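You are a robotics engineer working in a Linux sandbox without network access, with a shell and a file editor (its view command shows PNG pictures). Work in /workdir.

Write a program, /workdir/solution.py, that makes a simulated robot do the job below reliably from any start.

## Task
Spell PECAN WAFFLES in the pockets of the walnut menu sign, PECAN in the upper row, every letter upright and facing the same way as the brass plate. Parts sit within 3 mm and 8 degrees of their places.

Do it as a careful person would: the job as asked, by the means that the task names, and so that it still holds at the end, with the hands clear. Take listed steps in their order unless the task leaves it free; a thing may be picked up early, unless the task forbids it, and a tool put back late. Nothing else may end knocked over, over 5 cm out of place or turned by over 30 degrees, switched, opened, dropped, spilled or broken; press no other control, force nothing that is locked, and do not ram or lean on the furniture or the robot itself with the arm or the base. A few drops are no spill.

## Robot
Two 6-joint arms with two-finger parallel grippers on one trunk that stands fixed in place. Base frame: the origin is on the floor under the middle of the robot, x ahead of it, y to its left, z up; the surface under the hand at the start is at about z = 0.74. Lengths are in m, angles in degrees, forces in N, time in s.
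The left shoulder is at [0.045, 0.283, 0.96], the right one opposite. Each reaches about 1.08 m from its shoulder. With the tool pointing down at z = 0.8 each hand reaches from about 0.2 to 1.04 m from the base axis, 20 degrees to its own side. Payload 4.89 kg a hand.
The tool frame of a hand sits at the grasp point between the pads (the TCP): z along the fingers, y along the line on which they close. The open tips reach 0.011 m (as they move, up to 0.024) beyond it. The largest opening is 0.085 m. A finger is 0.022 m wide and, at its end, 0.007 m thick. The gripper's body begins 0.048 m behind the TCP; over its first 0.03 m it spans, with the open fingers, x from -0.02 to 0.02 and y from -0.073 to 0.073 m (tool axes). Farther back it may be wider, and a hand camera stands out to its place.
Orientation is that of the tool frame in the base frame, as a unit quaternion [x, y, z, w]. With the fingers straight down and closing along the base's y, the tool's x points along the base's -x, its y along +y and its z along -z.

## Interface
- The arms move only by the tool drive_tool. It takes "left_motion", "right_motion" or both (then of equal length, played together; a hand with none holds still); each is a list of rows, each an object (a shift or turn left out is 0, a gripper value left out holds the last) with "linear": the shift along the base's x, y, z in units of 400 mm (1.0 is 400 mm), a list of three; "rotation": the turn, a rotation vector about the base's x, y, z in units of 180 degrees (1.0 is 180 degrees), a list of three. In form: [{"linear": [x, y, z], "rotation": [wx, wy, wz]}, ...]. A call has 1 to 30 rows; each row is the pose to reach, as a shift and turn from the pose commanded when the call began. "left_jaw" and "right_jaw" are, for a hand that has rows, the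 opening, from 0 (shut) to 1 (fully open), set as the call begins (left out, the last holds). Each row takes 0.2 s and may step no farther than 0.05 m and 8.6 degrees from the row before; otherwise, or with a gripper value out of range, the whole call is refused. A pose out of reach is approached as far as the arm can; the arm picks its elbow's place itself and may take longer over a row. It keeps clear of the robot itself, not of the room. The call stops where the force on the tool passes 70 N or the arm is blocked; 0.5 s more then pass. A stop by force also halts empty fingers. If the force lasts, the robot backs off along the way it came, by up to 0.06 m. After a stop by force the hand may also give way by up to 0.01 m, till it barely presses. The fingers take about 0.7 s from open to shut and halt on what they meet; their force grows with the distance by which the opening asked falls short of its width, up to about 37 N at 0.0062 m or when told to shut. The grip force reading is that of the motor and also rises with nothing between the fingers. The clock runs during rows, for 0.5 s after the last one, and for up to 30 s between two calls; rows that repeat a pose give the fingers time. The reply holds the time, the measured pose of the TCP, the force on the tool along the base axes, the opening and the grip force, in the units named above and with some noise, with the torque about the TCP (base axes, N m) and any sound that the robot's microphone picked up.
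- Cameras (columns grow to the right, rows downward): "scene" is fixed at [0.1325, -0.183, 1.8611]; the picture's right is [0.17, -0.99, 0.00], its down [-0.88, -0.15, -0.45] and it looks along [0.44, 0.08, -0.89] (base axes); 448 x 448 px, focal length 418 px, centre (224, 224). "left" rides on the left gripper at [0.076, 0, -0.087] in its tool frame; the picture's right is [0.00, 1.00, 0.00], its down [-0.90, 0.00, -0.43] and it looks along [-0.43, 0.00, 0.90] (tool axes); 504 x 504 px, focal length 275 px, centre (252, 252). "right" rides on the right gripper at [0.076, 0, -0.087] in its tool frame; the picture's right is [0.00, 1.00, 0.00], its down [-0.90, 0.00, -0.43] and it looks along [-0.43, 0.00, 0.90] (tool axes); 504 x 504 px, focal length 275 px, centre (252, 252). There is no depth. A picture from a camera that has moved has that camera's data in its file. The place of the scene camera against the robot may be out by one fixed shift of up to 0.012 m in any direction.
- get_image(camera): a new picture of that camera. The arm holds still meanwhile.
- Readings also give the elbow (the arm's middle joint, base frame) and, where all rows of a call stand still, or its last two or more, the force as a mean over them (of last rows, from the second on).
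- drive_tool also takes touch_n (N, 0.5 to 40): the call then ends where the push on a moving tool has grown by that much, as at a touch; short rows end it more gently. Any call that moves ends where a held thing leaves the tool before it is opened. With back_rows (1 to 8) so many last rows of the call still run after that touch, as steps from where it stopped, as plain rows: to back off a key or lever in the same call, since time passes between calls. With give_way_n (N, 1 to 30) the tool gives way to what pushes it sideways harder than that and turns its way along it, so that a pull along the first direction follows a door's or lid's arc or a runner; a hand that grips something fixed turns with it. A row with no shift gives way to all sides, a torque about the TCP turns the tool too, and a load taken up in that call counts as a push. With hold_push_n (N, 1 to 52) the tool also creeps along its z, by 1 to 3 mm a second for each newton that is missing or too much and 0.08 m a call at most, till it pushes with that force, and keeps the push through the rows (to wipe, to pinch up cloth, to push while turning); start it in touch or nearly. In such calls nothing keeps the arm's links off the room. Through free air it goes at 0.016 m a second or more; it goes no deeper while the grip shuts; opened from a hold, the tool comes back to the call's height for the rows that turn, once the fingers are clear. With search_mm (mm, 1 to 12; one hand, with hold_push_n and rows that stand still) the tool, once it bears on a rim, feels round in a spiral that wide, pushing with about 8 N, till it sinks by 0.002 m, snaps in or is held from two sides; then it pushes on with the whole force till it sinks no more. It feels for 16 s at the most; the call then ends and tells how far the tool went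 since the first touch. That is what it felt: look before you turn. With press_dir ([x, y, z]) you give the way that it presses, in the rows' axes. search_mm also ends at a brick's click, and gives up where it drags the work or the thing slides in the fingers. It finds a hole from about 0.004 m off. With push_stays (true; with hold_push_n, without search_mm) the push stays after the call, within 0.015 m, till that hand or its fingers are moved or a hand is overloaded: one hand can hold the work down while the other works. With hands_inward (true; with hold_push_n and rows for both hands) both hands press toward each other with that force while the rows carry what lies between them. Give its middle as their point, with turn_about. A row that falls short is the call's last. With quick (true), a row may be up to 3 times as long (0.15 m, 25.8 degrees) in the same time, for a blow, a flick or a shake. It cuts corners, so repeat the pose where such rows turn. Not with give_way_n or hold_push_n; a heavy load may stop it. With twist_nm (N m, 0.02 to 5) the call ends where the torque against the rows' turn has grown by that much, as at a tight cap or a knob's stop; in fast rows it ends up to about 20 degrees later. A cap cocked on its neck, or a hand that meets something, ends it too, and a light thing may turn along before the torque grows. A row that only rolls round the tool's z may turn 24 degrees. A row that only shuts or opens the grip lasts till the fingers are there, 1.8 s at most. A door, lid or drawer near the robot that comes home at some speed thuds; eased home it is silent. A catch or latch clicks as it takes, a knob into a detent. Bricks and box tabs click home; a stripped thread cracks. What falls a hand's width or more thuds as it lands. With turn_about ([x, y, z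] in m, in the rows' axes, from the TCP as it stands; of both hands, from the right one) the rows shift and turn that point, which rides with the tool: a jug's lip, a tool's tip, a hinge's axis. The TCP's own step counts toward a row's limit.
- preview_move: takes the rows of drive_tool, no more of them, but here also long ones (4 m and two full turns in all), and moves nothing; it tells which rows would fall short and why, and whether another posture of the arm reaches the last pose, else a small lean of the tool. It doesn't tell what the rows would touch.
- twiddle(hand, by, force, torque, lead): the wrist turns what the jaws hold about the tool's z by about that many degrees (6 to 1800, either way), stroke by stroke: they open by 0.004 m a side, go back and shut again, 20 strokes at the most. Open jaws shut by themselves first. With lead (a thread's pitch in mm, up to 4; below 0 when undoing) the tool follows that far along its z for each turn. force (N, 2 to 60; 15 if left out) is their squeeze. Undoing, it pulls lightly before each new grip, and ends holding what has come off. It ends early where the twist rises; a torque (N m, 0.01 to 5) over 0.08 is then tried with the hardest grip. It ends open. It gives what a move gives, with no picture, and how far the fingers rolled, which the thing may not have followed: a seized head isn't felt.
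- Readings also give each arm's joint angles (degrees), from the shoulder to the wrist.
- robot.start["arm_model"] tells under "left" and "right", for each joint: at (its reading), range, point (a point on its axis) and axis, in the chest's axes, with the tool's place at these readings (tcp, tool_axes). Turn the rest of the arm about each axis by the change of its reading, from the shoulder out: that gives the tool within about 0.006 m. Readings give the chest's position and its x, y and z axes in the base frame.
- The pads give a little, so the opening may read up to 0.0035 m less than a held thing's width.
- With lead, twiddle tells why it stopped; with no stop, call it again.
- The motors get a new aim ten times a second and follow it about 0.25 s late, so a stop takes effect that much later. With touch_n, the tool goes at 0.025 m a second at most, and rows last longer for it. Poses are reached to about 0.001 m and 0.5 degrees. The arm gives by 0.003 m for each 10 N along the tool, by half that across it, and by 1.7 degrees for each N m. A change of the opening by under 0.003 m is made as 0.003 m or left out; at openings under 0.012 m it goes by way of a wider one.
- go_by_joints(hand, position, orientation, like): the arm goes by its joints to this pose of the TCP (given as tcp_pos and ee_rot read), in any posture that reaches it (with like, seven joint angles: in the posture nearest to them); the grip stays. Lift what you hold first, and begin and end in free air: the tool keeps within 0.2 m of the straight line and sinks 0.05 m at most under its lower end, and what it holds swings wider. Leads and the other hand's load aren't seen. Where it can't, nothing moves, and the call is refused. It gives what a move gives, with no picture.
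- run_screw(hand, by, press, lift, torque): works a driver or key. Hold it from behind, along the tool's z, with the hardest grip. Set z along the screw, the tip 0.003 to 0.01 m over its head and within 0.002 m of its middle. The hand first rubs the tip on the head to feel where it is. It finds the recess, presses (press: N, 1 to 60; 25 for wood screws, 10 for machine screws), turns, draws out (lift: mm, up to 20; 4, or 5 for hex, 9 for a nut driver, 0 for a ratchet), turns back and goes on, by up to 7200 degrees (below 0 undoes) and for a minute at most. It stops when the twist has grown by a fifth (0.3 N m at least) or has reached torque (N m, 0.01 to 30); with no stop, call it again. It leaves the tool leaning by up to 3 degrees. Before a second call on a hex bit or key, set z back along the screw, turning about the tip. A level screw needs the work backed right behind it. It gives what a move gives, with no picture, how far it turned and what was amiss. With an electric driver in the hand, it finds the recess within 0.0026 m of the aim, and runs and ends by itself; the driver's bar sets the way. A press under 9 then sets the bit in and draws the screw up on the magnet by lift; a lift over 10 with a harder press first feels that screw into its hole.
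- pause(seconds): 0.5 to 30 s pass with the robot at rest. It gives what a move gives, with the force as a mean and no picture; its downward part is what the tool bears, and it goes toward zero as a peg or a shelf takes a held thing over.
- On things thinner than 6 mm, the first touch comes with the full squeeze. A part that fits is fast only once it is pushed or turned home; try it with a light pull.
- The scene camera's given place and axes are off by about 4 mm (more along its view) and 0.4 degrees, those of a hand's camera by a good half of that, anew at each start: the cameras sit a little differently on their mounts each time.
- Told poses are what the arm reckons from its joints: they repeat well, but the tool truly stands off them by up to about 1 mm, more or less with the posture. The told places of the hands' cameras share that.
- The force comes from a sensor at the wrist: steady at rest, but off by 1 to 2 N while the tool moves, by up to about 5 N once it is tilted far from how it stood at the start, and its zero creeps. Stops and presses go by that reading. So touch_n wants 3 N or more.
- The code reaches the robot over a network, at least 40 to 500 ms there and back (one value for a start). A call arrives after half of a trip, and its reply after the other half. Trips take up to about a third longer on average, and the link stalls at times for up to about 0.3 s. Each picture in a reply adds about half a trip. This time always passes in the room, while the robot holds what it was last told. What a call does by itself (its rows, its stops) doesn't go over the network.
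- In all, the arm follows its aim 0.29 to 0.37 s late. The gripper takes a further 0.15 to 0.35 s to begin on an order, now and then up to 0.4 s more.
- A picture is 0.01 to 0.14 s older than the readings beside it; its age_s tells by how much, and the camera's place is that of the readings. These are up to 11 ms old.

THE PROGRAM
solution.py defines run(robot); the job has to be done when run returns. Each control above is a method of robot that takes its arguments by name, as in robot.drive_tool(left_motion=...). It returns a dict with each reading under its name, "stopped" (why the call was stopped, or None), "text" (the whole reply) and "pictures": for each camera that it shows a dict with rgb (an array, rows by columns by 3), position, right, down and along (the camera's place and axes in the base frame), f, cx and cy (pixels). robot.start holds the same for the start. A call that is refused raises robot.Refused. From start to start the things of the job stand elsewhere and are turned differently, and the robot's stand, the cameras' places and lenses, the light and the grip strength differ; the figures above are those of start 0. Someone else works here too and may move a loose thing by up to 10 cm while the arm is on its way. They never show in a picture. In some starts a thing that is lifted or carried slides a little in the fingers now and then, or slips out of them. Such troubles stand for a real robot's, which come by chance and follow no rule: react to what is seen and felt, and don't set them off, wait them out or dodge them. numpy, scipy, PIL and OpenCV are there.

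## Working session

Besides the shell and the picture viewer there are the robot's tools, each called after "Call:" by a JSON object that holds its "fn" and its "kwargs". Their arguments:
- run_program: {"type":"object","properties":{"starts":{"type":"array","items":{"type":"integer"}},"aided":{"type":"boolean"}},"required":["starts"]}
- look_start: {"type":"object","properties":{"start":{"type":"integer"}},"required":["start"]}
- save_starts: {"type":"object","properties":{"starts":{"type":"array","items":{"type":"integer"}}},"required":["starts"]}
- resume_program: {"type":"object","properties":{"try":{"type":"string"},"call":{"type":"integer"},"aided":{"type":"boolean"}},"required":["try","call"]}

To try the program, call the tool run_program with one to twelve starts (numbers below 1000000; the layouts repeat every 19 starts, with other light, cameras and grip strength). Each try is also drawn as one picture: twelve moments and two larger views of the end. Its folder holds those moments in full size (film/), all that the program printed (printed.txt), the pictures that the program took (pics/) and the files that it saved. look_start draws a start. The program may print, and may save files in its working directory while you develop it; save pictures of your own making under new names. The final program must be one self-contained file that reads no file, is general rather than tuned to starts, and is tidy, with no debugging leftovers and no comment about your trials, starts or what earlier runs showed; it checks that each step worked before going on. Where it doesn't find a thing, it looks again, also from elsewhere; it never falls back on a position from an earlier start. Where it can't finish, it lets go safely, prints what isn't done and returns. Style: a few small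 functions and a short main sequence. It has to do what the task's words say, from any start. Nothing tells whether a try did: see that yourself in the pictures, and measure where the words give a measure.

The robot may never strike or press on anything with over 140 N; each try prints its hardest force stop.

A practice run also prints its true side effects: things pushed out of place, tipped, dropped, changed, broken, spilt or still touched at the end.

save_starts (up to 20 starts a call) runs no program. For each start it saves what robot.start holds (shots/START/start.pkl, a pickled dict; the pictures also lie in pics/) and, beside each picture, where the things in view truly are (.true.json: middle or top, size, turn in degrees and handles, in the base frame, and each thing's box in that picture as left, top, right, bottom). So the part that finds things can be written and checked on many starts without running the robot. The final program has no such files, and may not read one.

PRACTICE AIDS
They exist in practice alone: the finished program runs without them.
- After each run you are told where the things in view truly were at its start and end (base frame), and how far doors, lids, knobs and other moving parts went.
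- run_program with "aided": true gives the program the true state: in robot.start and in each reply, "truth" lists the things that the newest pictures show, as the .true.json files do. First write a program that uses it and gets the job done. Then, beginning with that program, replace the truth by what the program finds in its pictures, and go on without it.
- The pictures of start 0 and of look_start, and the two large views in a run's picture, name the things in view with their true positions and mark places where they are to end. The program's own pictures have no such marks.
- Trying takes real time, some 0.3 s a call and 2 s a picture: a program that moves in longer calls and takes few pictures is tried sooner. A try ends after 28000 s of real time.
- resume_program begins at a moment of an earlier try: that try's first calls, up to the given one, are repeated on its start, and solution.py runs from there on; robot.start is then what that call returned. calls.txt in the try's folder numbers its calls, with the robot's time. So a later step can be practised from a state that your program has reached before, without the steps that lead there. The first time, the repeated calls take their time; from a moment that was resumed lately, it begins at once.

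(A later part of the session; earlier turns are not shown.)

```bash
cd /workdir && sed -n 330,680p src.py
```

```text
                sx, sy = cv2.blur(gx, (1, 2 * j - 1)), cv2.blur(gy, (2 * i - 1, 1))
                sides = np.array([np.roll(sx, i, 1), -np.roll(sx, -i, 1), np.roll(sy, j, 0), -np.roll(sy, -j, 0)])
                score = cv2.warpAffine(0.6 * sides.min(0) + 0.1 * sides.sum(0), M, (n, n), flags=cv2.WARP_INVERSE_MAP)
                better = score > best
                best[better], which[better] = score[better], len(poses)
                poses.append(pose((*centre[:2], centre[2] + height - half[2]), turn(UP, yaw) @ R))
    peaks = np.argwhere((best >= cv2.dilate(best, np.ones((9, 9)))) & (best > 0.2))
    for j, i in sorted(peaks, key=lambda peak: -best[tuple(peak)])[:50]:
        yield pose(np.r_[i - (n - 1) / 2, j - (n - 1) / 2, 0] * step) @ poses[which[j, i]]


def tile_outline(view, T, blockers):
    """Points on a tile's edges that the view shows, the directions along them and outward, and which rim its upper face."""
    X, a, b = TILE_EDGES
    ray, up = apply(inv(T), view.eye) - X, T[2, :3]
    ray /= norm(ray, axis=1, keepdims=True)
    facing_a, facing_b = (a * ray).sum(1), (b * ray).sum(1)
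    swap = np.where(np.minimum(facing_a, facing_b) > 0, b @ up > a @ up, facing_b > facing_a)[:, None]
    face, outward = np.where(swap, b, a), np.where(swap, a, b)
    keep = (np.maximum(facing_a, facing_b) > 0.15) & view.shows(apply(T, X * 0.97), blockers)
    return X[keep], np.cross(a, b)[keep], outward[keep], (face @ up > 0.7)[keep]


def fit_tile(views, T, blockers, sigma, reaches=(4, 3, 2, 1.5), shade=-1.0):
    """The pose that fits the views within about sigma of T, and the shares of its upper and of all edges that agree."""
    def moved(x):
        return pose(T[:3, 3] + x[:3], Rotation.from_rotvec(x[3:]).as_matrix() @ T[:3, :3])

    def misfit(x):
        P = moved(x)
        return np.concatenate([((v.pixels(apply(P, rim[0])) - uv) * normal).sum(1)
                               for (v, rim), (uv, normal, _) in zip(rims, found)])

    offset = np.zeros(6)
    for reach in reaches:
        rims = [(v, rim) for v in views if len((rim := tile_outline(v, T, blockers))[0]) > 10]
        if not rims:
            return T, 0, 0
        found = [find_edges(v, T, *rim[:3], reach, shade * rim[3]) for v, rim in rims]
        upper = np.concatenate([rim[3] for _, rim in rims])
        strong = np.concatenate([contrast > 6 for _, _, contrast in found])
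        x = robust_step(misfit, strong * np.where(upper, 1, 0.5), offset, np.array(sigma), reach / 2)
        agree = strong & (abs(misfit(x)) < 0.9)
        T, offset = moved(x), offset + x
    return T, agree[upper].sum() / (upper.sum() + 3), agree.sum() / (len(agree) + 3)


def fit_held(view, tool, held):
    """An upright tile's pose in the tool frame, from the edges that run from finger to finger; None if it has slid."""
    def moved(x):
        return pose((x[0], 0, x[1]), turn(Y_AXIS, np.degrees(x[2]))) @ held

    def misfit(x):
        return ((view.pixels(apply(tool @ moved(x), X)) - uv) * normal).sum(1)

    offset, top, rim = np.zeros(3), LABELS[1], tile_outline(view, tool @ held, [])
    X, along, outward, _ = (part[abs(rim[1] @ held[1, :3]) > 0.9] for part in rim)
    for reach in (4, 3, 2):
        uv, normal, contrast = find_edges(view, tool @ held, X, along, outward, reach, 0)
        x = robust_step(misfit, (contrast > 6) * 30 / len(X), offset, np.array([0.001, 0.0003, 0.01]), reach / 2)
        share = np.mean((contrast > 6) & (abs(misfit(x)) < 1.5))
        held, offset = moved(x), offset + x
    image, _ = view.flatten(tool @ held @ top.T, top.half, top.step)
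    print('     in hand %.2f/%.2f' % (share, match_glyphs(image[..., 1], top.glyphs).max()), np.round(offset * [1e3, 1e3, 57], 1), '#%d' % (len(LOG) - 1))  #dev
    return held if share > 0.45 and match_glyphs(image[..., 1], top.glyphs).max() > 0.45 else None


def match_glyphs(image, glyphs):
    ink = 1 - image / (cv2.morphologyEx(image, cv2.MORPH_CLOSE, np.ones((13, 13))) + 1)
    spread = np.sqrt((ink[2:-2, 2:-2].var() + 0.035 ** 2) * ink[2:-2, 2:-2].size)
    return np.array([cv2.matchTemplate(ink, glyph, cv2.TM_CCORR).max() for glyph in glyphs]) / spread


class Tile:
    """A tile's pose as a plain box, and what was read on the front and top that each of its four flips would have."""

    def __init__(self, T, views=(), blockers=()):
        self.T = T
        self.matches, self.weights, self.seen = np.zeros((4, 2, 26)), np.full((4, 2), 1e-9), np.zeros((4, 2))
        self.looks, self.failed, self.refused = [], [], []
        self.read(views, blockers)

    def clarity(self, eye, f, blockers):
        """How well a camera at eye could read each of those faces; 1 is good enough."""
        faces = np.array([[self.T @ flip @ label.T for label in LABELS] for flip in FLIPS])
        ray = faces[..., :3, 3] - eye
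        pixels = f * np.maximum((ray * faces[..., :3, 2]).sum(2), 0) / (ray * ray).sum(2)
        probes = np.array([[(*np.multiply(p, label.half), -0.001, 1) for p in product((-0.5, 0, 0.5), repeat=2)]
                           for label in LABELS])
        covered = hidden(eye, (probes @ faces.transpose(0, 1, 3, 2))[..., :3].reshape(-1, 3), blockers)
        return (pixels / [label.needs for label in LABELS]) ** 2 * (1 - covered.reshape(4, 2, -1).mean(2)) ** 3

    def read(self, views, blockers):
        for view in views:
            clarity = self.clarity(view.eye, view.f, blockers)
            for i, j in np.argwhere(clarity > 0.05):
                image, seen = view.flatten(self.T @ FLIPS[i] @ LABELS[j].T, LABELS[j].half, LABELS[j].step)
                quality = min(clarity[i, j], 2) * seen.mean() ** 8
                self.matches[i, j] += quality ** 2 * match_glyphs(image[..., 1], LABELS[j].glyphs)
                self.weights[i, j] += quality ** 2
                self.seen[i, j] = max(self.seen[i, j], min(quality, 1))

    @property
    def evidence(self):
        """By flip and letter: a matching glyph counts for it, a blank face against it."""
        return (self.seen[..., None] * (self.matches / self.weights[..., None] - 0.35)).sum(1)

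    @property
    def legibility(self):
        return 0.3 * max(self.evidence.max(), 0)

    @property
    def pose(self):
        return self.T @ FLIPS[self.evidence.max(1).argmax()]

    @property
    def letter(self):
        """The letter, or None while it or the way the tile lies is in doubt."""
        letters, flips = np.sort(self.evidence.max(0)), np.sort(self.evidence.max(1))
        sure = letters[-1] > 0.3 and letters[-1] - letters[-2] > 0.05 and flips[-1] - flips[-2] > 0.2
        return ALPHABET[self.evidence.max(0).argmax()] if sure else None

    def doubt(self, letter):
        """How much better another letter matches than this one."""
        return self.evidence.max() - self.evidence[:, ALPHABET.index(letter)].max()


# ---------------------------------------------------------------- moving

DOWN = np.diag([-1.0, 1.0, -1.0])
OPEN = 0.085


def hand_down(p, yaw=0.0, lean=0.0):
    """A tool pose whose camera looks along yaw, with the fingers leaning that way."""
    return pose(p, turn(UP, yaw) @ turn(-Y_AXIS, lean) @ DOWN)


class Arm:
    def __init__(self, robot, side):
        self.robot, self.side, self.outward = robot, side, 1 if side == 'left' else -1
        self.base = np.add(robot.start['arm_model'][side]['point'][0], robot.start['chest position'])
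        self.note(robot.start)
        self.mount = inv(self.T) @ camera_pose(robot.start['pictures'][side])
        self.f = robot.start['pictures'][side]['f']
        self.fix, self.load = np.zeros(6), None
        self.home = hand_down((0.36, 0.7 * self.outward, TABLE_Z + 0.31))

    def note(self, reply):
        self.T = pose(reply[self.side + '_tcp_pos'], Rotation.from_quat(reply[self.side + '_ee_rot']).as_matrix())
        self.width, self.stopped = reply[self.side + '_width'], reply['stopped']
        self.reply = reply  #dev

    def posture(self, T):
        """For a tool pose: the heading of the arm, the roll of its wrist, its stretch and its wrist's housing."""
        wrist = T[:3, 3] - 0.242 * T[:3, 2] - self.base
        plane = heading(wrist) + self.outward * np.degrees(np.arcsin(min(0.127 / norm(wrist[:2]), 1)))
        across = turn(UP, plane)[:, 1]
        link = np.cross(T[:3, 2], across)
        link /= norm(link)
        roll = heading((-link @ T[:3, 0], -link @ T[:3, 1]))
        housing = pose(self.base + wrist - 0.1 * link + 0.06 * self.outward * across,
                       np.c_[link, across, np.cross(link, across)])
        return plane, roll, norm(wrist - 0.1 * link - across * (across @ wrist)), (housing, np.array([0.055, 0.12, 0.055]))

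    def reaches(self, T):
        """Whether the arm reaches this pose, and the height at which it travels there."""
        postures = [self.posture(P) for P in (T, raised(T, max(TABLE_Z + CARRY_HEIGHT - T[2, 3], 0)))]
        apart_from_other = (self.outward * apply(T, [(0, 0, 0), (0, 0, -0.3)])[:, 1] > -0.47).all()
        return apart_from_other and all(self.outward * plane > -52 and abs(roll) < 163 and 0.25 < stretch < 0.803
                                        for plane, roll, stretch, _ in postures)

    def boxes(self, T, opening, play=0.0):
        return placed(T, gripper(opening, play) + [CAMERA]) + [self.posture(T)[3]]

    def coordinates(self, T):
        """Place, lean and yaw of a tool pose, the yaw being counted the way that the wrist can roll."""
        lean = Rotation.align_vectors([T[:3, 2]], [-UP])[0]
        middle = sum(self.posture(T)[:2])
        yaw = middle + (heading(-lean.inv().apply(T[:3, 0])) - middle + 180) % 360 - 180
        return np.r_[T[:3, 3], lean.as_rotvec(degrees=True), yaw]

    def move(self, T, speed=0.22, **options):
        """Go to T in a straight line, easing in and out; False if something stopped the hand."""
        start = self.coordinates(self.T)
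        way = self.coordinates(T) - start
        n = int(np.ceil(1.5 * max(norm(way[:3]) / (0.2 * speed), (norm(way[3:6]) + abs(way[6])) / 8, 0.1)))
        t = np.r_[0:n + 1, n] / n
        path = [pose(q[:3], turn(q[3:6], 1) @ turn(UP, q[6]) @ DOWN) for q in start + np.outer(t * t * (3 - 2 * t), way)]
        for i in range(0, len(path) - 1, 21):
            rows = [{'linear': list((P[:3, 3] - path[i][:3, 3]) / 0.4),
                     'rotation': list(Rotation.from_matrix(P[:3, :3] @ path[i][:3, :3].T).as_rotvec() / np.pi)}
                    for P in path[i + 1:i + 22]]
            self.note(self.robot.drive_tool(**{self.side + '_motion': rows}, **options))
            if self.stopped:
                if 'as much as was asked' not in self.stopped or speed > 0.02: print('     stop:', self.stopped[25:100], np.round((self.T - T)[:3, 3] * 1e3, 1), self.reply[self.side + '_wrist_force'])  #dev
                return False
        return True

    def rise(self, height):
        return self.T[2, 3] > TABLE_Z + height - 0.003 or self.move(raised(self.T, TABLE_Z + height - self.T[2, 3]))

    def travel(self, T, height=LOOK_HEIGHT):
        """Go up to the height over the table, and across until over T; False if the hand did not get there."""
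        over = raised(T, max(TABLE_Z + height - T[2, 3], 0))
        for _ in range(2):
            if not (self.rise(height) and self.move(over)):
                return False
            distance, angle = apart(self.T, over)
            if distance < 0.003 and angle < 1.5:
                return True
            print('     short', distance, angle)  #dev
        return False

    def approach(self, T):
        """Go down to T, the last stretch by feel; False if something was in the way."""
        return self.move(raised(T, 0.04)) and self.move(T, 0.03, touch_n=5)

    def touch_down(self, z):
        """Sink gently until the load bears, to the height z at most."""
        self.move(raised(self.T, z - self.T[2, 3]), 0.012, touch_n=6)

    def jaw(self, opening):
        self.note(self.robot.drive_tool(**{self.side + '_motion': [{}], self.side + '_jaw': min(opening / OPEN, 1.0)}))

    def holds(self, width):
        return abs(self.width + 0.001 - width) < 0.004

    def feel_in(self):
        """Feel round for the opening that the held tile bears beside, and push it in."""
        self.note(self.robot.drive_tool(**{self.side + '_motion': [{}] * 3}, hold_push_n=9, search_mm=4))

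    def look(self):
        picture = self.robot.get_image(camera=self.side)['pictures'][self.side]
        self.T = camera_pose(picture) @ inv(self.mount)
        LOG.append((self.side, dict(picture, rgb=cv2.imencode('.webp', np.asarray(picture['rgb']), [cv2.IMWRITE_WEBP_QUALITY, 101])[1]), self.fix, self.T, self.width, __import__('sys')._getframe(1).f_code.co_name))  #dev
        return View(picture, self.fix, placed(self.T, gripper(self.width)))


# ---------------------------------------------------------------- knowing where things are

class Bench:
    """The arms, the board with the holders, the sign that stands loose on it, and the tiles found so far."""

    def __init__(self, robot):
        self.arms = [Arm(robot, 'right'), Arm(robot, 'left')]
        self.board, self.sign, self.tiles, self.searches = None, None, [], 0

    def take(self, arm):
        """Get the other arm out of this one's way."""
        for other in self.arms:
            if other is not arm and apart(other.T, other.home)[0] > 0.02 and not other.travel(other.home):
                raise Stuck(f'the {other.side} arm cannot get out of the way')
        return arm

    def nearest_arm(self, point):
        return min(self.arms, key=lambda arm: norm(point - arm.base))

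    def fixtures(self):
        return placed(self.board, BASES + HOLDERS) + placed(self.sign, SIGN)

    def obstacles(self, but=None):
        return self.fixtures() + [(t.T, TILE) for t in self.tiles if t is not but]

    def tiles_in_sign(self):
        return [t for t in self.tiles if self.ground(t.T[None, :3, 3])[1] == SIGN_DEPTH]

    def contents(self):
        """The tiles in the sign and in the hands, as boxes in the sign's frame."""
        held = [arm.T @ arm.load for arm in self.arms if arm.load is not None]
        return [(inv(self.sign) @ T, TILE + 0.0025) for T in held + [t.T for t in self.tiles_in_sign()]]

    def views_from(self, arm, stations):
        """A view from each station, or from as near to it as the arm reaches."""
        views = []
        if self.take(arm).load is None and arm.width < OPEN - 0.005 and arm.rise(LOOK_HEIGHT):
            arm.jaw(OPEN)
        for T in stations:
            towards = np.r_[(arm.base - T[:3, 3])[:2], 0]
            nearer = [P for k in range(12) if arm.reaches(P := pose(0.02 * k * towards) @ T)]
            if nearer and arm.travel(nearer[0]):
                views.append(arm.look())
        return views

    def put_sign(self, T):
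        for tile in self.tiles_in_sign():
            tile.T = T @ inv(self.sign) @ tile.T
        self.sign = T

    def find_sign(self, arm):
        """Seek the sign from high above."""
        for x, y in ((0.68, -0.05), (0.6, 0.05), (0.75, -0.2), (0.75, 0.2), (0.5, -0.25), (0.5, 0.25), (0.85, 0)):
            views = self.views_from(arm, [hand_down((x, y, TABLE_Z + 0.31))])
            fits = [fit_sign(views, T, self.contents(), calibrating=not arm.fix.any())
                    for T in [guess for view in views for guess in sign_guesses(view)]]
            share, T, _ = max(fits, key=lambda fit: fit[0], default=(0, None, None))
            print('find', round(share, 2), '#%d' % (len(LOG) - 1))  #dev
            if share > 0.8:
                return self.put_sign(T)
        raise Stuck('the sign was not found')

    def track_sign(self, arm, views):
        share, T, _ = fit_sign(views, self.sign, self.contents(), near=True)
        print('     sign %.2f' % share, np.round((T - self.sign)[:2, 3] * 1e3, 1), round(apart(T, self.sign)[1], 2), 'total', np.round((T - self.board)[:2, 3] * 1e3, 1), '#%d' % (len(LOG) - 1))  #dev
        SIGNS[len(LOG) - 1] = (self.sign, T, self.contents(), share, arm.load)  #dev
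        if share > 0.5:
            self.put_sign(T)
        else:
            self.find_sign(arm)

    def calibrate(self, arm):
        """Measure the sign from all round, which also tells how the hand's camera sits on its mount."""
        aside = -0.03 * arm.outward
        stations = [((0, 0, 0.19), -90, 0), ((0, aside, 0.2), -90, 25), ((0.03, 0, 0.16), 0, 0),
                    ((-0.04, 0, 0.15), 0, 30), ((0, aside, 0.2), 90, 25), ((0, 0, 0.19), 90, 0)]
        views = self.views_from(arm, [self.sign @ hand_down(*station) for station in stations])
        share, T, fix = fit_sign(views, self.sign, [], calibrating=True)
        print('cal', arm.side, round(share, 2), T[:3, 3].round(4), heading(T[:3, 0]).round(2), (fix[:3] * 1e3).round(1))  #dev
        if share < 0.8 or len(views) < 4:
            return False
        self.sign, arm.fix = T, fix
        return True

    def get_bearings(self):
        """Calibrate both cameras on the sign. Where the sign first stands tells where the board lies."""
        for _ in range(4):
            self.find_sign(self.arms[0])
            self.board = self.sign if self.board is None else self.board
            if all(self.calibrate(arm) for arm in self.arms):
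                self.board = self.sign if apart(self.board, self.sign)[0] < 0.012 else self.board
                return
        raise Stuck('the sign could not be measured')

    def ground(self, X):
        """The height of the fixture under each point, and the depth of the pockets in it."""
        top, depth = np.zeros(len(X)), np.zeros(len(X))
        for (P, half), pocket in zip(self.fixtures(), [0] * 2 + [HOLDER_DEPTH] * 4 + [SIGN_DEPTH] * 3):
            over = (abs(apply(inv(P), X)) < half)[:, :2].all(1)
            top[over], depth[over] = P[2, 3] + half[2], pocket
        return top, depth

    def settled(self, T):
        """T levelled and set down on what is under it, or None if the tile does not rest level there."""
        k = abs(T[2, :3]).argmax()
        (top,), (depth,) = self.ground(T[None, :3, 3])
        z = min(np.array([top, top - depth]) + TILE[k], key=lambda z: abs(z - T[2, 3]))
        if abs(T[2, k]) < np.cos(np.radians(4.5)) or abs(z + 0.001 - T[2, 3]) > 0.0045:
            return None
        return pose((*T[:2, 3], z), Rotation.align_vectors([UP], [T[:3, k] * np.sign(T[2, k])])[0].as_matrix() @ T[:3, :3])

    def possible(self, T):
```

```bash
cd /workdir && sed -n 680,1013p src.py
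```

```text
    def possible(self, T):
        """Whether a tile at T would stand in a pocket, or else touch a fixture without sinking into it."""
        (top,), (depth,) = self.ground(T[None, :3, 3])
        row = (self.sign if depth == SIGN_DEPTH else self.board)[:3, 1]
        in_pocket = depth > 0 and abs(T[:3, 1] @ row) > 0.98 and abs(T[2, 3] - TILE[2] + depth - top) < 0.004
        return (in_pocket and abs(T[2, 2]) > 0.98) or -0.003 < gap([(T, TILE)], self.fixtures()) < 0.004

    def measure(self, views, T, blockers):
        """The tile that several views show at about T, or None if there is none."""
        T, upper, overall = fit_tile(views, T, blockers, [0.01] * 3 + [0.05, 0.05, 0.3])
        level = self.settled(T)
        if level is not None:
            T, upper, overall = fit_tile(views, level, blockers, ON_THE_LEVEL, reaches=(2.5, 1.5))
        MEAS.append((T, upper, overall))  #dev
        if min(upper, overall) < 0.3 or not self.possible(T):
            return None
        tile = Tile(T, views, blockers)
        return tile if overall + tile.legibility > 0.57 else None

    def vacant(self, T, overlap):
        return not self.tiles or gap([(T, TILE)], [(t.T, TILE) for t in self.tiles]) > -overlap

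    def stands_out(self, views, T):
        """Whether two views show the upper face of a tile at T where no known tile could pass for it."""
        face, known = T[None, :3, 3] + UP * (abs(T[2, :3]) @ TILE), [(t.T, TILE + 0.003) for t in self.tiles]
        return sum(view.shows(face, self.fixtures())[0] and not (known and hidden(view.eye, face, known, np.inf)[0])
                   for view in views) >= 2

    def scan(self, views, centre, radius, doubtful=None):
        """Bring the list of tiles up to date from views of the bench around the centre."""
        for tile in list(self.tiles):
            blockers = self.obstacles(tile)
            clear = [view for view in views if view.shows(apply(tile.T, TILE_EDGES[0]), blockers).mean() > 0.5]
            if len(clear) >= 3 or tile is doubtful:
                found = self.measure(views, tile.T, blockers)
                if found:
                    tile.T = found.T
                    tile.read(views, blockers)
                else:
                    print('     gone', describe(self, tile), np.round(MEAS[-1][1:], 2))  #dev
                    self.tiles.remove(tile)
        for guess in tile_guesses(views, (*centre[:2], self.board[2, 3]), radius):
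            found = self.vacant(guess, 0.008) and self.measure(views, guess, self.obstacles())
            if found and self.vacant(found.T, 0.003) and self.stands_out(views, found.T):
                self.tiles.append(found)
        print('scan #%d' % (len(LOG) - 1), ' '.join(describe(self, t) for t in self.tiles if norm((t.T[:3, 3] - centre)[:2]) < radius * 1.3))  #dev

    def survey(self):
        """Find the tiles in and around both holders."""
        for side in (1, -1):
            centre = apply(self.board, (-0.03, 0.3 * side, 0))
            places = [(-0.08, 0.08), (0.07, 0.2), (-0.08, 0.27), (0.07, 0.35), (-0.08, 0.45), (0.07, 0.5)]
            stations = [self.board @ hand_down((x, y * side, SCAN_HEIGHT)) for x, y in places]
            self.scan(self.views_from(self.nearest_arm(centre), stations), centre, 0.3)

    def search(self, point, doubtful=None):
        """Look for tiles around a point, from four sides and never twice from the same ones."""
        self.searches += 1
        shifts = [turn(UP, 35 * self.searches + k) @ (0.06, 0.06, 0) for k in (0, 90, 180, 270)]
        stations = [hand_down((*point[:2], TABLE_Z + SCAN_HEIGHT) + shift) for shift in shifts]
        self.scan(self.views_from(self.nearest_arm(point), stations), point, 0.2, doubtful)

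    def inspect(self):
        """Look at what stands in the sign."""
        places = [(-0.12, 0.09), (0.02, 0.12), (0.08, 0.04), (0.08, -0.04), (0.02, -0.12), (-0.12, -0.09)]
        arm = self.nearest_arm(self.sign[:3, 3])
        views = self.views_from(arm, [self.sign @ hand_down((x, y, SCAN_HEIGHT)) for x, y in places])
        self.track_sign(arm, views)
        self.scan(views, self.sign[:3, 3], 0.2)

    def confirm(self, tile, view):
        """Bring a tile's pose up to date from a close view; where it is not found there, search, and return False."""
        blockers = self.obstacles(tile)
        starts = [tile.T] + [pose(turn(UP, angle) @ (0.004, 0, 0)) @ tile.T for angle in (0, 120, 240)]
        fits = [fit_tile([view], T, blockers, ON_THE_LEVEL, (5, 3, 2, 2), shade=0) for T in starts]
        score, T = max(((overall + Tile(T, [view], blockers).legibility, T) for T, _, overall in fits),
                       key=lambda fit: fit[0] - 20 * apart(fit[1], tile.T)[0])
        print('     confirm %.2f' % score, np.round((T - tile.T)[:2, 3] * 1e3, 1), round(apart(T, tile.T)[1], 1), '#%d' % (len(LOG) - 1))  #dev
        NOTE[len(LOG) - 1] = [tile.T, T]  #dev
        if score < 0.67:
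            self.search(tile.T[:3, 3], tile)
            return False
        tile.T = T
        tile.read([view], blockers)
        return True

    def examine(self, tile):
        """Look at the tile from where its unread faces show best."""
        arm, blockers, centre = self.nearest_arm(tile.T[:3, 3]), self.obstacles(), tile.T[:3, 3]
        open_flips = tile.evidence.max(1, keepdims=True) > tile.evidence.max() - 0.3
        options = []
        for yaw, elevation, distance in product(range(0, 360, 20), (35, 48, 62), (0.18, 0.22, 0.28)):
            eye = centre + turn(UP, yaw) @ turn(Y_AXIS, elevation) @ (-distance, 0, 0)
            clarity = np.minimum(tile.clarity(eye, arm.f, self.obstacles(tile)), 1.5)
            gain = (clarity * (1.1 - tile.seen) * open_flips).sum() * all(norm(eye - old) > 0.05 for old in tile.looks)
            options.append((gain, eye, hand_down(eye, yaw, max(52 - elevation, 0)) @ pose(-arm.mount[:3, 3])))
        for _, eye, T in sorted(options, key=lambda option: -option[0]):
            if arm.reaches(T) and gap(arm.boxes(T, OPEN), blockers) > 0.01:
                tile.looks.append(eye)
                self.take(arm).rise(LOOK_HEIGHT)
                arm.jaw(OPEN)
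                if arm.travel(T) and arm.move(T, touch_n=5):
                    self.confirm(tile, arm.look())
                print('  examined', describe(self, tile))  #dev
                return
        tile.looks.append(centre)

    def sits_in(self, tile, pocket):
        distance, angle = apart(tile.pose, self.sign @ pocket)
        return distance < 0.003 and angle < 6

    def filled(self, letter, pocket):
        return any(self.sits_in(tile, pocket) and tile.letter == letter for tile in self.tiles)

    def tile_for(self, letter, pocket):
        """The tile to move next for a pocket; tiles in doubt are examined, and the table is searched if there is none."""
        places = [(x, y) for x in (-0.2, 0.02, 0.24) for y in (-0.45, -0.15, 0.15, 0.45)]
        for _ in range(30):
            spare = [t for t in self.tiles if not any(t.letter == l and self.sits_in(t, P) for l, P in POCKETS)]
            in_the_way = [t for t in spare if gap([(t.T, TILE)], [(self.sign @ pocket, TILE)]) < 0.002]
            known = in_the_way or [t for t in spare if t.letter == letter]
            if known:
                return min(known, key=lambda t: apart(t.T, self.sign @ pocket)[0] + len(t.failed) + (t.pose[2, 2] < 0.9)
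                           - 2 * (t in self.tiles_in_sign()))
            unsure = sorted((t for t in spare if not t.letter and t.doubt(letter) < 0.15),
                            key=lambda t: (len(t.looks) >= 3, -t.evidence[:, ALPHABET.index(letter)].max()))
            if unsure and len(unsure[0].looks) >= 3:
                return unsure[0]
            if unsure:
                self.examine(unsure[0])
            elif places:
                self.search(apply(self.board, (*places.pop(0), 0)))
            else:
                break
        return None


# ---------------------------------------------------------------- handling tiles

def holds(bench, tile, T):
    """The cost of each pair of arm and grip with which the tile can be taken or set down at T."""
    obstacles, costs = bench.obstacles(tile), {}
    for arm, (i, grip) in product(bench.arms, enumerate(GRIPS)):
        tool = T @ grip.T
        if tool[2, 2] < -0.55 and arm.reaches(tool):
            room = gap(arm.boxes(tool, grip.width, 0.008), obstacles)
            _, roll, stretch, _ = arm.posture(tool)
            if room > 0.001:
                costs[arm, i] = grip.cost + 100 * max(0.006 - room, 0) + 0.1 * (roll / 160) ** 2 + 0.2 * stretch
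    return costs


def stopovers(bench, tile):
    """Poses in the sign's frame in which the tile could be set down on free table, to be gripped anew."""
    others = [t.T[:3, 3] for t in bench.tiles if t is not tile] + tile.refused
    spots = [(x, y, 0) for x in (-0.17, -0.22) for y in (0, 0.1, -0.1, 0.2, -0.2)]
    spot = max(spots, key=lambda p: min([norm(apply(bench.board, p) - q) for q in others] + [0.13]))
    rests = [np.eye(3)] + [turn(axis, angle) for axis in (X_AXIS, Y_AXIS) for angle in (90, -90)]
    return [inv(bench.sign) @ bench.board @ pose(spot + UP * (abs(R[2]) @ TILE), turn(UP, yaw) @ R)
            for R in rests for yaw in (0, 90, 180, 270)]


def next_step(bench, tile, letter, pocket):
    """Arm, grip and target of the first step on the cheapest way to the pocket; a wrong letter goes to the table."""
    def cheapest(here, onward):
        return min(((1 + cost + there[key] + rest, key, T) for T, there, rest in onward for key, cost in here.items()
                    if key in there), key=lambda step: step[0], default=(np.inf, None, None))

    start = {key: cost + 1.2 * tile.failed.count(key) for key, cost in holds(bench, tile, tile.pose).items()}
    finish = {key: cost for key, cost in holds(bench, tile, bench.sign @ pocket).items() if GRIPS[key[1]].T[2, 2] < -0.99}
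    onward = [(pocket, finish, 0)] if tile.letter == letter else []
    if cheapest(start, onward)[0] > 2:
        stops = [(T, holds(bench, tile, bench.sign @ T)) for T in stopovers(bench, tile)]
        for _ in range(3):
            onward += [(T, here, cheapest(here, onward + [(pocket, finish, 0)])[0]) for T, here in stops]
    cost, key, stop = cheapest(start, onward)
    return (*key, stop) if cost < np.inf else None


def pick(bench, tile, arm, grip):
    """Take the tile, checking its place twice on the way down; True if it is in the fingers."""
    reading = tile.letter, tile.evidence.max(1).argmax()
    roomy = gap(arm.boxes(tile.pose @ grip.T, grip.width, 0.02), bench.obstacles(tile)) > 0.0025
    bench.take(arm).rise(LOOK_HEIGHT)
    arm.jaw(grip.width + (0.02 if roomy else 0.009))
    if not arm.travel(tile.pose @ grip.T, LOOK_HEIGHT + 0.02):
        return False
    for lift in (0.034, 0):
        if not bench.confirm(tile, arm.look()) or reading != (tile.letter, tile.evidence.max(1).argmax()):
            return False
        if not lift:
            arm.move(raised(tile.pose @ grip.T, arm.T[2, 3] - (tile.pose @ grip.T)[2, 3]))
        if not arm.move(raised(tile.pose @ grip.T, lift), 0.03, touch_n=5):
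            break
    else:
        arm.jaw(0)
    print('     grip', arm.width, arm.reply[arm.side + '_grasp_force'], arm.reply[arm.side + '_wrist_force'], np.round((inv(tile.pose @ grip.T) @ arm.T)[:3, 3] * 1e3, 1))  #dev
    if not arm.holds(grip.width):
        arm.jaw(grip.width + 0.009)
        bench.search(tile.T[:3, 3], tile)
        return False
    arm.load = inv(grip.T)
    bench.tiles.remove(tile)
    return True


def seat(bench, arm, pocket, wary):
    """See where the sign stands and how the tile sits in the fingers, and lower it by feel; True if it went in."""
    view = arm.look()
    held = fit_held(view, arm.T, arm.load)
    NOTE[len(LOG) - 1] = [arm.T @ arm.load]  #dev
    if held is None and wary:
        return False
    bench.track_sign(arm, [view])
    tool = bench.sign @ pocket @ inv(arm.load if held is None else held)
    if not (arm.travel(tool, CARRY_HEIGHT) and arm.approach(raised(tool, SIGN_DEPTH + 0.004))):
        return False
    arm.move(raised(tool, SIGN_DEPTH / 2), 0.012, give_way_n=1.5)
    print('     give', np.round((arm.T - tool)[:3, 3] * 1e3, 1), arm.reply[arm.side + '_wrist_force'], round(apart(arm.T, tool)[1], 1))  #dev
    arm.touch_down(tool[2, 3] - 0.004)
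    print('     down', np.round((arm.T - tool)[:3, 3] * 1e3, 1), arm.reply[arm.side + '_wrist_force'], '' if arm.stopped else 'NO TOUCH')  #dev
    for _ in range(2):
        if arm.T[2, 3] > tool[2, 3] + 0.006:
            arm.feel_in()
            print('     felt', np.round((arm.T - tool)[:3, 3] * 1e3, 1), (arm.stopped or '')[31:50])  #dev
    return arm.T[2, 3] <= tool[2, 3] + 0.006


def stand(bench, arm, target):
    """Lower the tile by feel onto the table; True if it bears there."""
    tool = bench.sign @ target @ inv(arm.load)
    if not arm.approach(raised(tool, 0.016)):
        return False
    arm.touch_down(tool[2, 3] - 0.008)
    print('     down', np.round((arm.T - tool)[:3, 3] * 1e3, 1), arm.reply[arm.side + '_wrist_force'], '' if arm.stopped else 'NO TOUCH')  #dev
    return True


def set_down(bench, tile, arm, grip, target, pocket):
    """Carry the tile to the target in the sign's frame; True if it was let go there."""
    if not (arm.travel(bench.sign @ target @ inv(arm.load), CARRY_HEIGHT) and arm.holds(grip.width)):
        return False
    down = seat(bench, arm, pocket, len(tile.refused) < 3) if target is pocket else stand(bench, arm, target)
    if down and arm.holds(grip.width):
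        arm.jaw(grip.width + 0.009)
        arm.load = None
    return arm.load is None


def shift_tile(bench, tile, letter, pocket):
    """Bring the tile one step nearer to the pocket, and see where it ends. If it will not go in, it goes to the table."""
    step = next_step(bench, tile, letter, pocket)
    if step is None:
        print('  no step', describe(bench, tile))  #dev
        tile.failed.append(None)
        return bench.search(tile.T[:3, 3], tile)
    arm, i, target = step
    print('  step', describe(bench, tile), arm.side, 'grip', i, round(GRIPS[i].width, 3), 'lean', round(np.degrees(np.arccos(-min(1, max(-1, (tile.pose @ GRIPS[i].T)[2, 2]))))), 'pocket' if target is pocket else 'stop up %.0f' % target[2, 2], 't', arm.reply['clock'])  #dev
    if not pick(bench, tile, arm, GRIPS[i]):
        tile.failed.append((arm, i))
        return
    tile.looks, tile.failed = [], []
    mishap(bench, arm, target)  #dev
    while not set_down(bench, tile, arm, GRIPS[i], target, pocket):
        arm.jaw(0)
        if not arm.holds(GRIPS[i].width):
            print('  LOST', arm.T[:3, 3].round(3), arm.width)  #dev
            arm.load = None
            return bench.search(arm.T[:3, 3])
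        tile.refused.append((bench.sign @ target)[:3, 3])
        spare = [T for T in stopovers(bench, tile) if (arm, i) in holds(bench, tile, bench.sign @ T)]
        print('  refused', len(spare))  #dev
        if not spare or len(tile.refused) > 8:
            raise Stuck('a tile would not go down')
        target = spare[0]
    tile.T = bench.sign @ target @ inv(tile.pose) @ tile.T
    bench.tiles.append(tile)
    arm.rise(LOOK_HEIGHT + 0.02)
    view = arm.look()
    if target is pocket:
        bench.track_sign(arm, [view])
    bench.confirm(tile, view)


def fill(bench, letter, pocket):
    for _ in range(8):
        if bench.filled(letter, pocket):
            return
        tile = bench.tile_for(letter, pocket)
        if tile is None:
            return
        shift_tile(bench, tile, letter, pocket)


def retire(arm):
    """Lower any tile that is still in the hand until it bears, let go of it, and get clear."""
    if arm.load is not None:
        arm.touch_down(TABLE_Z)
        arm.jaw(arm.width + 0.009)
    arm.travel(arm.home)


DROPS, RNG = 0.0, np.random.default_rng()  #dev
def mishap(bench, arm, target):  #dev
    if RNG.random() < DROPS:  #dev
        a, b = arm.coordinates(arm.T), arm.coordinates(bench.sign @ target @ inv(arm.load)); q = a + (b - a) * np.clip(RNG.uniform(-.3, 1.1), 0, 1)  #dev
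        arm.travel(pose(q[:3], turn(q[3:6], 1) @ turn(UP, q[6]) @ DOWN), CARRY_HEIGHT); arm.jaw(arm.width + .006); arm.jaw(0); print('  DROP at', np.round(apply(inv(bench.sign), arm.T[:3, 3]) * 1e3))  #dev
        arm.travel = lambda *a: arm.__dict__.pop('travel') and False  #dev
LOG, NOTE, SIGNS, MEAS, say, DEV = [], {}, {}, [], print, open('dev.txt', 'w') if __name__ != 'src' else None  #dev
def print(*a, **k): say(*a, **k, file=DEV, flush=True)  #dev
def describe(bench, t):  #dev
    P = inv(bench.sign) @ t.pose  #dev
    k = abs(P[2, :3]).argmax()  #dev
    return '%s%s(%d,%d,%d%s)' % (t.letter or ALPHABET[t.evidence.max(0).argmax()].lower(), ['_=', '<>', '^v'][k][int(P[2, k] < 0)].replace('^', ''), *np.round(P[:3, 3] * 1e3), '' if abs(P[2, k]) > .999 else ',tilt%d' % np.degrees(np.arccos(abs(P[2, k]))))  #dev
def run(robot):
    bench = Bench(robot)
    try:
        bench.get_bearings()
        bench.survey()
        for _ in range(2):
            for letter, pocket in POCKETS:
                fill(bench, letter, pocket)
            bench.inspect()
            if all(bench.filled(letter, pocket) for letter, pocket in POCKETS):
                break
    except (Stuck, robot.Refused) as trouble:
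        print('Stopped:', trouble)
    finally:  #dev
        __import__('pickle').dump({'log': LOG, 'note': NOTE, 'sign': bench.sign, 'signs': SIGNS, 'board': bench.board, 'tiles': [t.T for t in bench.tiles]}, open('log.pkl', 'wb'))  #dev
    for arm in bench.arms:
        retire(arm)
    missing = [letter for letter, pocket in POCKETS if bench.sign is None or not bench.filled(letter, pocket)]
    print('Not done: ' + ' '.join(missing) if missing else 'The sign reads PECAN WAFFLES.')
    say('missing', missing, 'searches', bench.searches)  #dev
```

```bash
cd /workdir && cat ov.py fake.py dv.sh st.sh build.sh dr.py fin.py ed.py; cat t34.py; ls runs | tail -30; nproc
```

```text
import pickle, sys, numpy as np, cv2
from itertools import product
from v import *
import src as S
from numpy.linalg import inv
def view(l):
    side,pic,fix,T,w,who=l
    return S.View(pic,fix,S.placed(T,S.gripper(w)))
def draw(l, boxes, crop=None, k=4, cols=[(255,0,0),(0,160,255),(0,255,0),(255,0,255)]):
    v=view(l); im=cv2.resize(np.array(l[1]['rgb']),None,fx=k,fy=k,interpolation=cv2.INTER_CUBIC)
    for n,(T,h) in enumerate(boxes):
        C=np.array(list(product((-1,1),repeat=3)))
        for i in range(8):
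            for j in range(i):
                if abs(C[i]-C[j]).sum()==2:
                    P=S.apply(T,C[[i,j]]*h)
                    if ((P-v.eye)@v.T[:3,2]).min()<0.01: continue
                    a,b=(v.pixels(P)+.5)*k-.5
                    cv2.line(im,tuple(np.int32(a*16)),tuple(np.int32(b*16)),cols[n%len(cols)],1,cv2.LINE_AA,4)
    if crop: x,y,w,h=crop; im=im[y*k:(y+h)*k,x*k:(x+w)*k]
    return im

def log(run):
    d=pickle.load(open(f'runs/{run}/log.pkl','rb'))
    for l in d['log']:
        if l[1]['rgb'].ndim<3: l[1]['rgb']=cv2.imdecode(l[1]['rgb'],1)
    return d
def show(d,idx,k=1,crop=None,cols=3):
    mont([draw(d['log'][i],[(T,S.TILE) for T in d['note'].get(i,[])],crop,k) for i in idx],cols)
def signview(d,i,k=1):
    l=d['log'][i]; T0,T,cont,sh,load=d['signs'][i]; v=view(l)
    if load is not None: v.hand=v.hand+[(l[3]@load,S.TILE+.003)]
    rim=S.sign_outline(v,T,cont); uv,n,c=S.find_edges(v,T,*rim,2,1); p=v.pixels(S.apply(T,rim[0]))
    e=((p-uv)*n).sum(1); im=draw(l,[],None,k)
    for q,ci,ei in zip(p,c,e): cv2.circle(im,tuple(np.int32((q+.5)*k)),1,(0,255,0) if ci>12 and abs(ei)<1 else (255,0,0) if ci>12 else (0,0,255),-1)
    return im
import pickle, numpy as np, src as S
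class R:
    class Refused(Exception): pass
    def __init__(s,n): s.start=pickle.load(open(f'shots/{n%19}/start.pkl','rb'))
def bench(n): return S.Bench(R(n))
#!/bin/bash
# compact view of a dev log: one line a step
sed -E 's/ +/ /g; s/\[ /[/g; s/ \]/]/g' runs/$1/dev.txt | awk '/^ (confirm|grip|in hand|sign|give|down|felt|stop:|short)/{printf " |%s",$0; next}{printf "\n%s",$0}END{print ""}' | sed -E 's/confirm/c/g; s/\[[-0-9.]+, [-0-9.]+, [-0-9.]+\] ?//g; s/ 0\.([0-9][0-9])/ .\1/g; s/in hand/ih/g'
#!/bin/bash
for r in runs/$1*; do f=$r/dev.txt; echo ${r##*start} $(grep -m1 ' grip 0\.' $f | awk '{print $3}')N steps $(grep -c '  step' $f) felt $(grep -c felt $f) hang $(grep give $f | sed 's/\].*//' | awk '$NF>9' | wc -l) stop $(grep -c stop: $f) short $(grep -c short $f) refused $(grep -c refused $f) drop $(grep -c DROP $f) lost $(grep -c LOST $f) gone $(grep -c gone $f) nostep $(grep -c 'no step' $f) find $(grep -c find $f) notouch $(grep -c 'NO TOUCH' $f) conf $(grep confirm $f | awk '$2<0.75{printf "%s%s ",$2,$NF}'); done
#!/bin/bash
cd /workdir
if [ "$1" = dev ]; then cp src.py solution.py; else grep -v '#dev$' src.py > solution.py; fi
python3 -m py_compile solution.py && wc -l solution.py
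import re,sys,glob
for r in sorted(glob.glob('runs/%s*'%sys.argv[1])):
    print('\n==',r[-2:],end=' '); seen=[]; last=''; on=0
    for ln in open(r+'/dev.txt'):
        ln=' '.join(ln.split()); o=None
        if ln.startswith('scan'):
            new=[]
            for t in ln.split()[2:]:
                v=[int(x) for x in re.findall(r'-?\d+',t)[:3]]
                if not any(t[:2]==a and max(abs(p-q) for p,q in zip(v,b))<5 for a,b in seen) and not (t[1]=='(' and t[0].isupper() and v[2] in (47,81) and 'tilt' not in t): new.append(t); seen.append((t[:2],v))
            o='s'+(ln.split()[1]+' '+' '.join(new) if new else '') if on else None
        elif ln.startswith('DROP'): on=1; o='\n  DROP %s %s'%(cur,ln[8:].replace('.',''))
        elif ln.startswith('step'):
            w=ln.split(); cur=w[1][0]
            if on: o='%s%s%s'%(w[1],w[2][0],w[4]) if w[1][1]!='(' or 'tilt' in w[1] else w[1][0]
        elif on and ln.startswith(('no step','gone','examined','refused','stop:','short','Stopped','nudge')): o=ln[:34] if not ln.startswith(('stop:','short')) else ln[:5]
        if o and o not in last[-3:]: print(o,end='; ')
        if o: last=list(last)+[o]
from ov import *
import glob,os
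ims=[]
for r in sorted(glob.glob('runs/%s*'%sys.argv[1])):
    d=log(os.path.basename(r)); l=d['log'][-6]; v=view(l)
    T=d['sign']@S.pose((0,0,.065),S.turn(S.Y_AXIS,45)@np.array([[0,0,1],[-1,0,0],[0,-1,0]]))
    ims.append(np.uint8(v.flatten(T,(.17,.08),.0008)[0]))
mont(ims,3)
s=open('/workdir/src.py').read()
def sub(a,b,n=1):
    global s
    assert s.count(a)==n, (s.count(a),a)
    s=s.replace(a,b)
def between(a,b,new):
    global s
    assert s.count(a)==1, (s.count(a),a)
    i=s.index(a); j=s.index(b,i) if b else len(s)
    s=s[:i]+new+s[j:]
def save(): open('/workdir/src.py','w').write(s)
import json,glob,numpy as np,src as S,fake,time,sys
def things(n):
    out=[]
    for f in glob.glob(f'shots/{n}/pics/*.true.json'):
        j=json.load(open(f)); j=j if isinstance(j,list) else j['things']
        for t in j:
            if 'centre' in t and not any(t['name']==o['name'] and np.linalg.norm(np.subtract(t['centre'],o['centre']))<.005 for o in out): out.append(t)
    return out
def world(n):
    th=things(n); b=fake.bench(n)
    H=[t for t in th if t['name'].endswith('tile') and t['name'][7] in 'efwsbotr']
    yaw=(H[0]['yaw']+180)%180-90; R=S.turn(S.UP,yaw); P=np.array([t['centre'] for t in H])@R
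    x=np.mean(P[:,0]-np.where(P[:,2]>.795,.059,-.013)); G=np.outer([1,-1],[.221,.277,.333,.389]).ravel()
    y=min(np.arange(-.4,.4,.0005),key=lambda y:abs(P[:,1,None]-y-G).min(1).sum()+1e-3*abs(y-(P[:,1].min()+P[:,1].max())/2))
    b.sign=b.board=S.pose(R@(x,y,.74),R)
    for t in th:
        if t['name'].endswith('tile'):
            h=np.ptp(t['foot_top_z']); R=S.RESTS[0 if h>.045 else 1 if h>.025 else 2]
            T=S.pose(t['centre'],S.turn(S.UP,t['yaw']+90)@R); T2=b.settled(T)
            tile=S.Tile(T if T2 is None else T2); tile.name=t['name'][7].upper(); tile.h=h; b.tiles.append(tile)
    return b
def setflip(t,f):
    t.matches[:]=0; t.weights[:]=1; t.seen[:]=1; t.matches[f,:,S.ALPHABET.index(t.name)]=.9
if __name__=='__main__':
  for n in range(int(sys.argv[1]),int(sys.argv[2])):
    b=world(n); o=[]; t0=time.time()
    for t in b.tiles:
        if t.name not in 'PECANWFLS': continue
        T0=t.T; r=''
        for f in ((0,) if t.name in 'EWFS' else (0,3) if t.h>.045 else range(4)):
            t.T=T0; setflip(t,f); pocket=[P for l,P in S.POCKETS if l==t.name][-1]
            if t.name in 'EWFS' and t.pose[:3,0]@b.sign[:3,0]<0: setflip(t,3)
            for k in range(1,7):
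                st=S.next_step(b,t,t.name,pocket)
                if st is None: r+='X'; break
                if st[2] is pocket: r+=str(k); break
                t.T=b.sign@st[2]@np.linalg.inv(t.pose)@t.T
            else: r+='L'
        t.T=T0; o.append(t.name+{0:'',1:'|',2:'_'}[0 if t.h>.045 else 1 if t.h>.025 else 2]+r)
    print(n,len(b.tiles),b.sign[:2,3].round(2),round(S.heading(b.sign[:3,0])),*o,'%.0fs'%(time.time()-t0),flush=True)
013_start1
013_start8
014_start0
015_start0
016_start39
016_start40
016_start42
016_start43
016_start46
016_start47
016_start49
016_start53
017_start41
017_start43
017_start44
017_start45
017_start48
017_start50
017_start51
017_start52
017_start54
017_start55
017_start56
017_start57
018_start41
018_start44
018_start45
018_start48
018_start50
018_start52
2
```

Call:
{"fn": "run_program", "kwargs": {"starts": [58,59]}}

```text
start 58: the program ran to its end; ended at 1155 s after 532 calls; force stops 0; side effects: none; picture: runs/019_start58/film.png
truly, at the start (base frame, m): letter a tile middle [0.701, 0.445, 0.747], turned 165.0 degrees; letter a tile middle [0.767, 0.407, 0.767], turned -4.0 degrees; letter c tile middle [0.657, 0.301, 0.775], turned 94.0 degrees; letter e tile middle [0.758, 0.353, 0.809], turned -89.0 degrees; letter e tile middle [0.759, 0.297, 0.809], turned -89.0 degrees; letter f tile middle [0.76, 0.241, 0.809], turned -89.0 degrees; letter f tile middle [0.761, 0.185, 0.809], turned -89.0 degrees; letter l tile middle [0.697, -0.258, 0.781], turned -89.0 degrees; letter n tile middle [0.63, -0.292, 0.775], turned 110.0 degrees; letter p tile middle [0.59, -0.39, 0.757], turned -27.0 degrees; letter s tile middle [0.77, -0.313, 0.809], turned -89.0 degrees; letter w tile middle [0.772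, -0.425, 0.809], turned -89.0 degrees; walnut menu sign middle [0.706, -0.037, 0.778], turned -89.0 degrees; letter r tile middle [0.769, -0.257, 0.809], turned -89.0 degrees; sign board middle [0.749, -0.036, 0.744], turned -89.0 degrees; letter o tile middle [0.699, -0.37, 0.781], turned -89.0 degrees
truly, at the end (base frame, m): letter a tile middle [0.733, -0.083, 0.821], turned -88.0 degrees; letter a tile middle [0.672, 0.038, 0.787], turned -87.0 degrees; letter c tile middle [0.731, -0.042, 0.821], turned -88.0 degrees; letter e tile middle [0.729, 0.0, 0.821], turned -87.0 degrees; letter e tile middle [0.679, -0.126, 0.787], turned -88.0 degrees; letter f tile middle [0.676, -0.044, 0.787], turned -87.0 degrees; letter f tile middle [0.674, -0.003, 0.787], turned -88.0 degrees; letter l tile middle [0.677, -0.086, 0.787], turned -88.0 degrees; letter n tile middle [0.735, -0.124, 0.821], turned -88.0 degrees; letter p tile middle [0.728, 0.041, 0.821], turned -87.0 degrees; letter s tile middle [0.68, -0.167, 0.787], turned -87.0 degrees; letter w tile middle [0.671, 0.078, 0.787], turned -88.0 degrees
The sign reads PECAN WAFFLES.

start 59: the program ran to its end; ended at 774 s after 349 calls; force stops 0; side effects: none; picture: runs/019_start59/film.png
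truly, at the start (base frame, m): letter a tile middle [0.558, 0.244, 0.775], turned 71.0 degrees; letter a tile middle [0.561, 0.316, 0.775], turned -64.0 degrees; letter c tile middle [0.665, 0.454, 0.747], turned -149.0 degrees; letter e tile middle [0.679, 0.379, 0.809], turned -95.0 degrees; letter e tile middle [0.675, 0.324, 0.809], turned -95.0 degrees; letter f tile middle [0.67, 0.268, 0.809], turned -95.0 degrees; letter f tile middle [0.666, 0.212, 0.809], turned -95.0 degrees; letter l tile middle [0.559, -0.223, 0.781], turned -95.0 degrees; letter n tile middle [0.465, -0.235, 0.767], turned -17.0 degrees; letter p tile middle [0.541, -0.467, 0.767], turned 70.0 degrees; letter s tile middle [0.626, -0.284, 0.809], turned -95.0 degrees; letter w tile middle [0.617, -0.396, 0.809], turned -95.0 degrees; letter r tile middle [0.631, -0.229, 0.809], turned -95.0 degrees; left letter holder middle [0.637, 0.299, 0.77], turned -95.0 degrees; letter b tile middle [0.598, 0.273, 0.781], turned -95.0 degrees; letter t tile middle [0.622, -0.34, 0.809], turned -95.0 degrees
truly, at the end (base frame, m): letter a tile middle [0.568, 0.08, 0.787], turned -94.0 degrees; letter a tile middle [0.615, -0.048, 0.821], turned -94.0 degrees; letter c tile middle [0.617, -0.005, 0.821], turned -94.0 degrees; letter e tile middle [0.621, 0.035, 0.821], turned -94.0 degrees; letter e tile middle [0.555, -0.083, 0.787], turned -94.0 degrees; letter f tile middle [0.562, -0.001, 0.787], turned -95.0 degrees; letter f tile middle [0.565, 0.039, 0.787], turned -94.0 degrees; letter l tile middle [0.559, -0.043, 0.787], turned -95.0 degrees; letter n tile middle [0.611, -0.088, 0.821], turned -94.0 degrees; letter p tile middle [0.624, 0.076, 0.821], turned -94.0 degrees; letter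 s tile middle [0.551, -0.123, 0.787], turned -95.0 degrees; letter w tile middle [0.571, 0.121, 0.787], turned -95.0 degrees
The sign reads PECAN WAFFLES.
```

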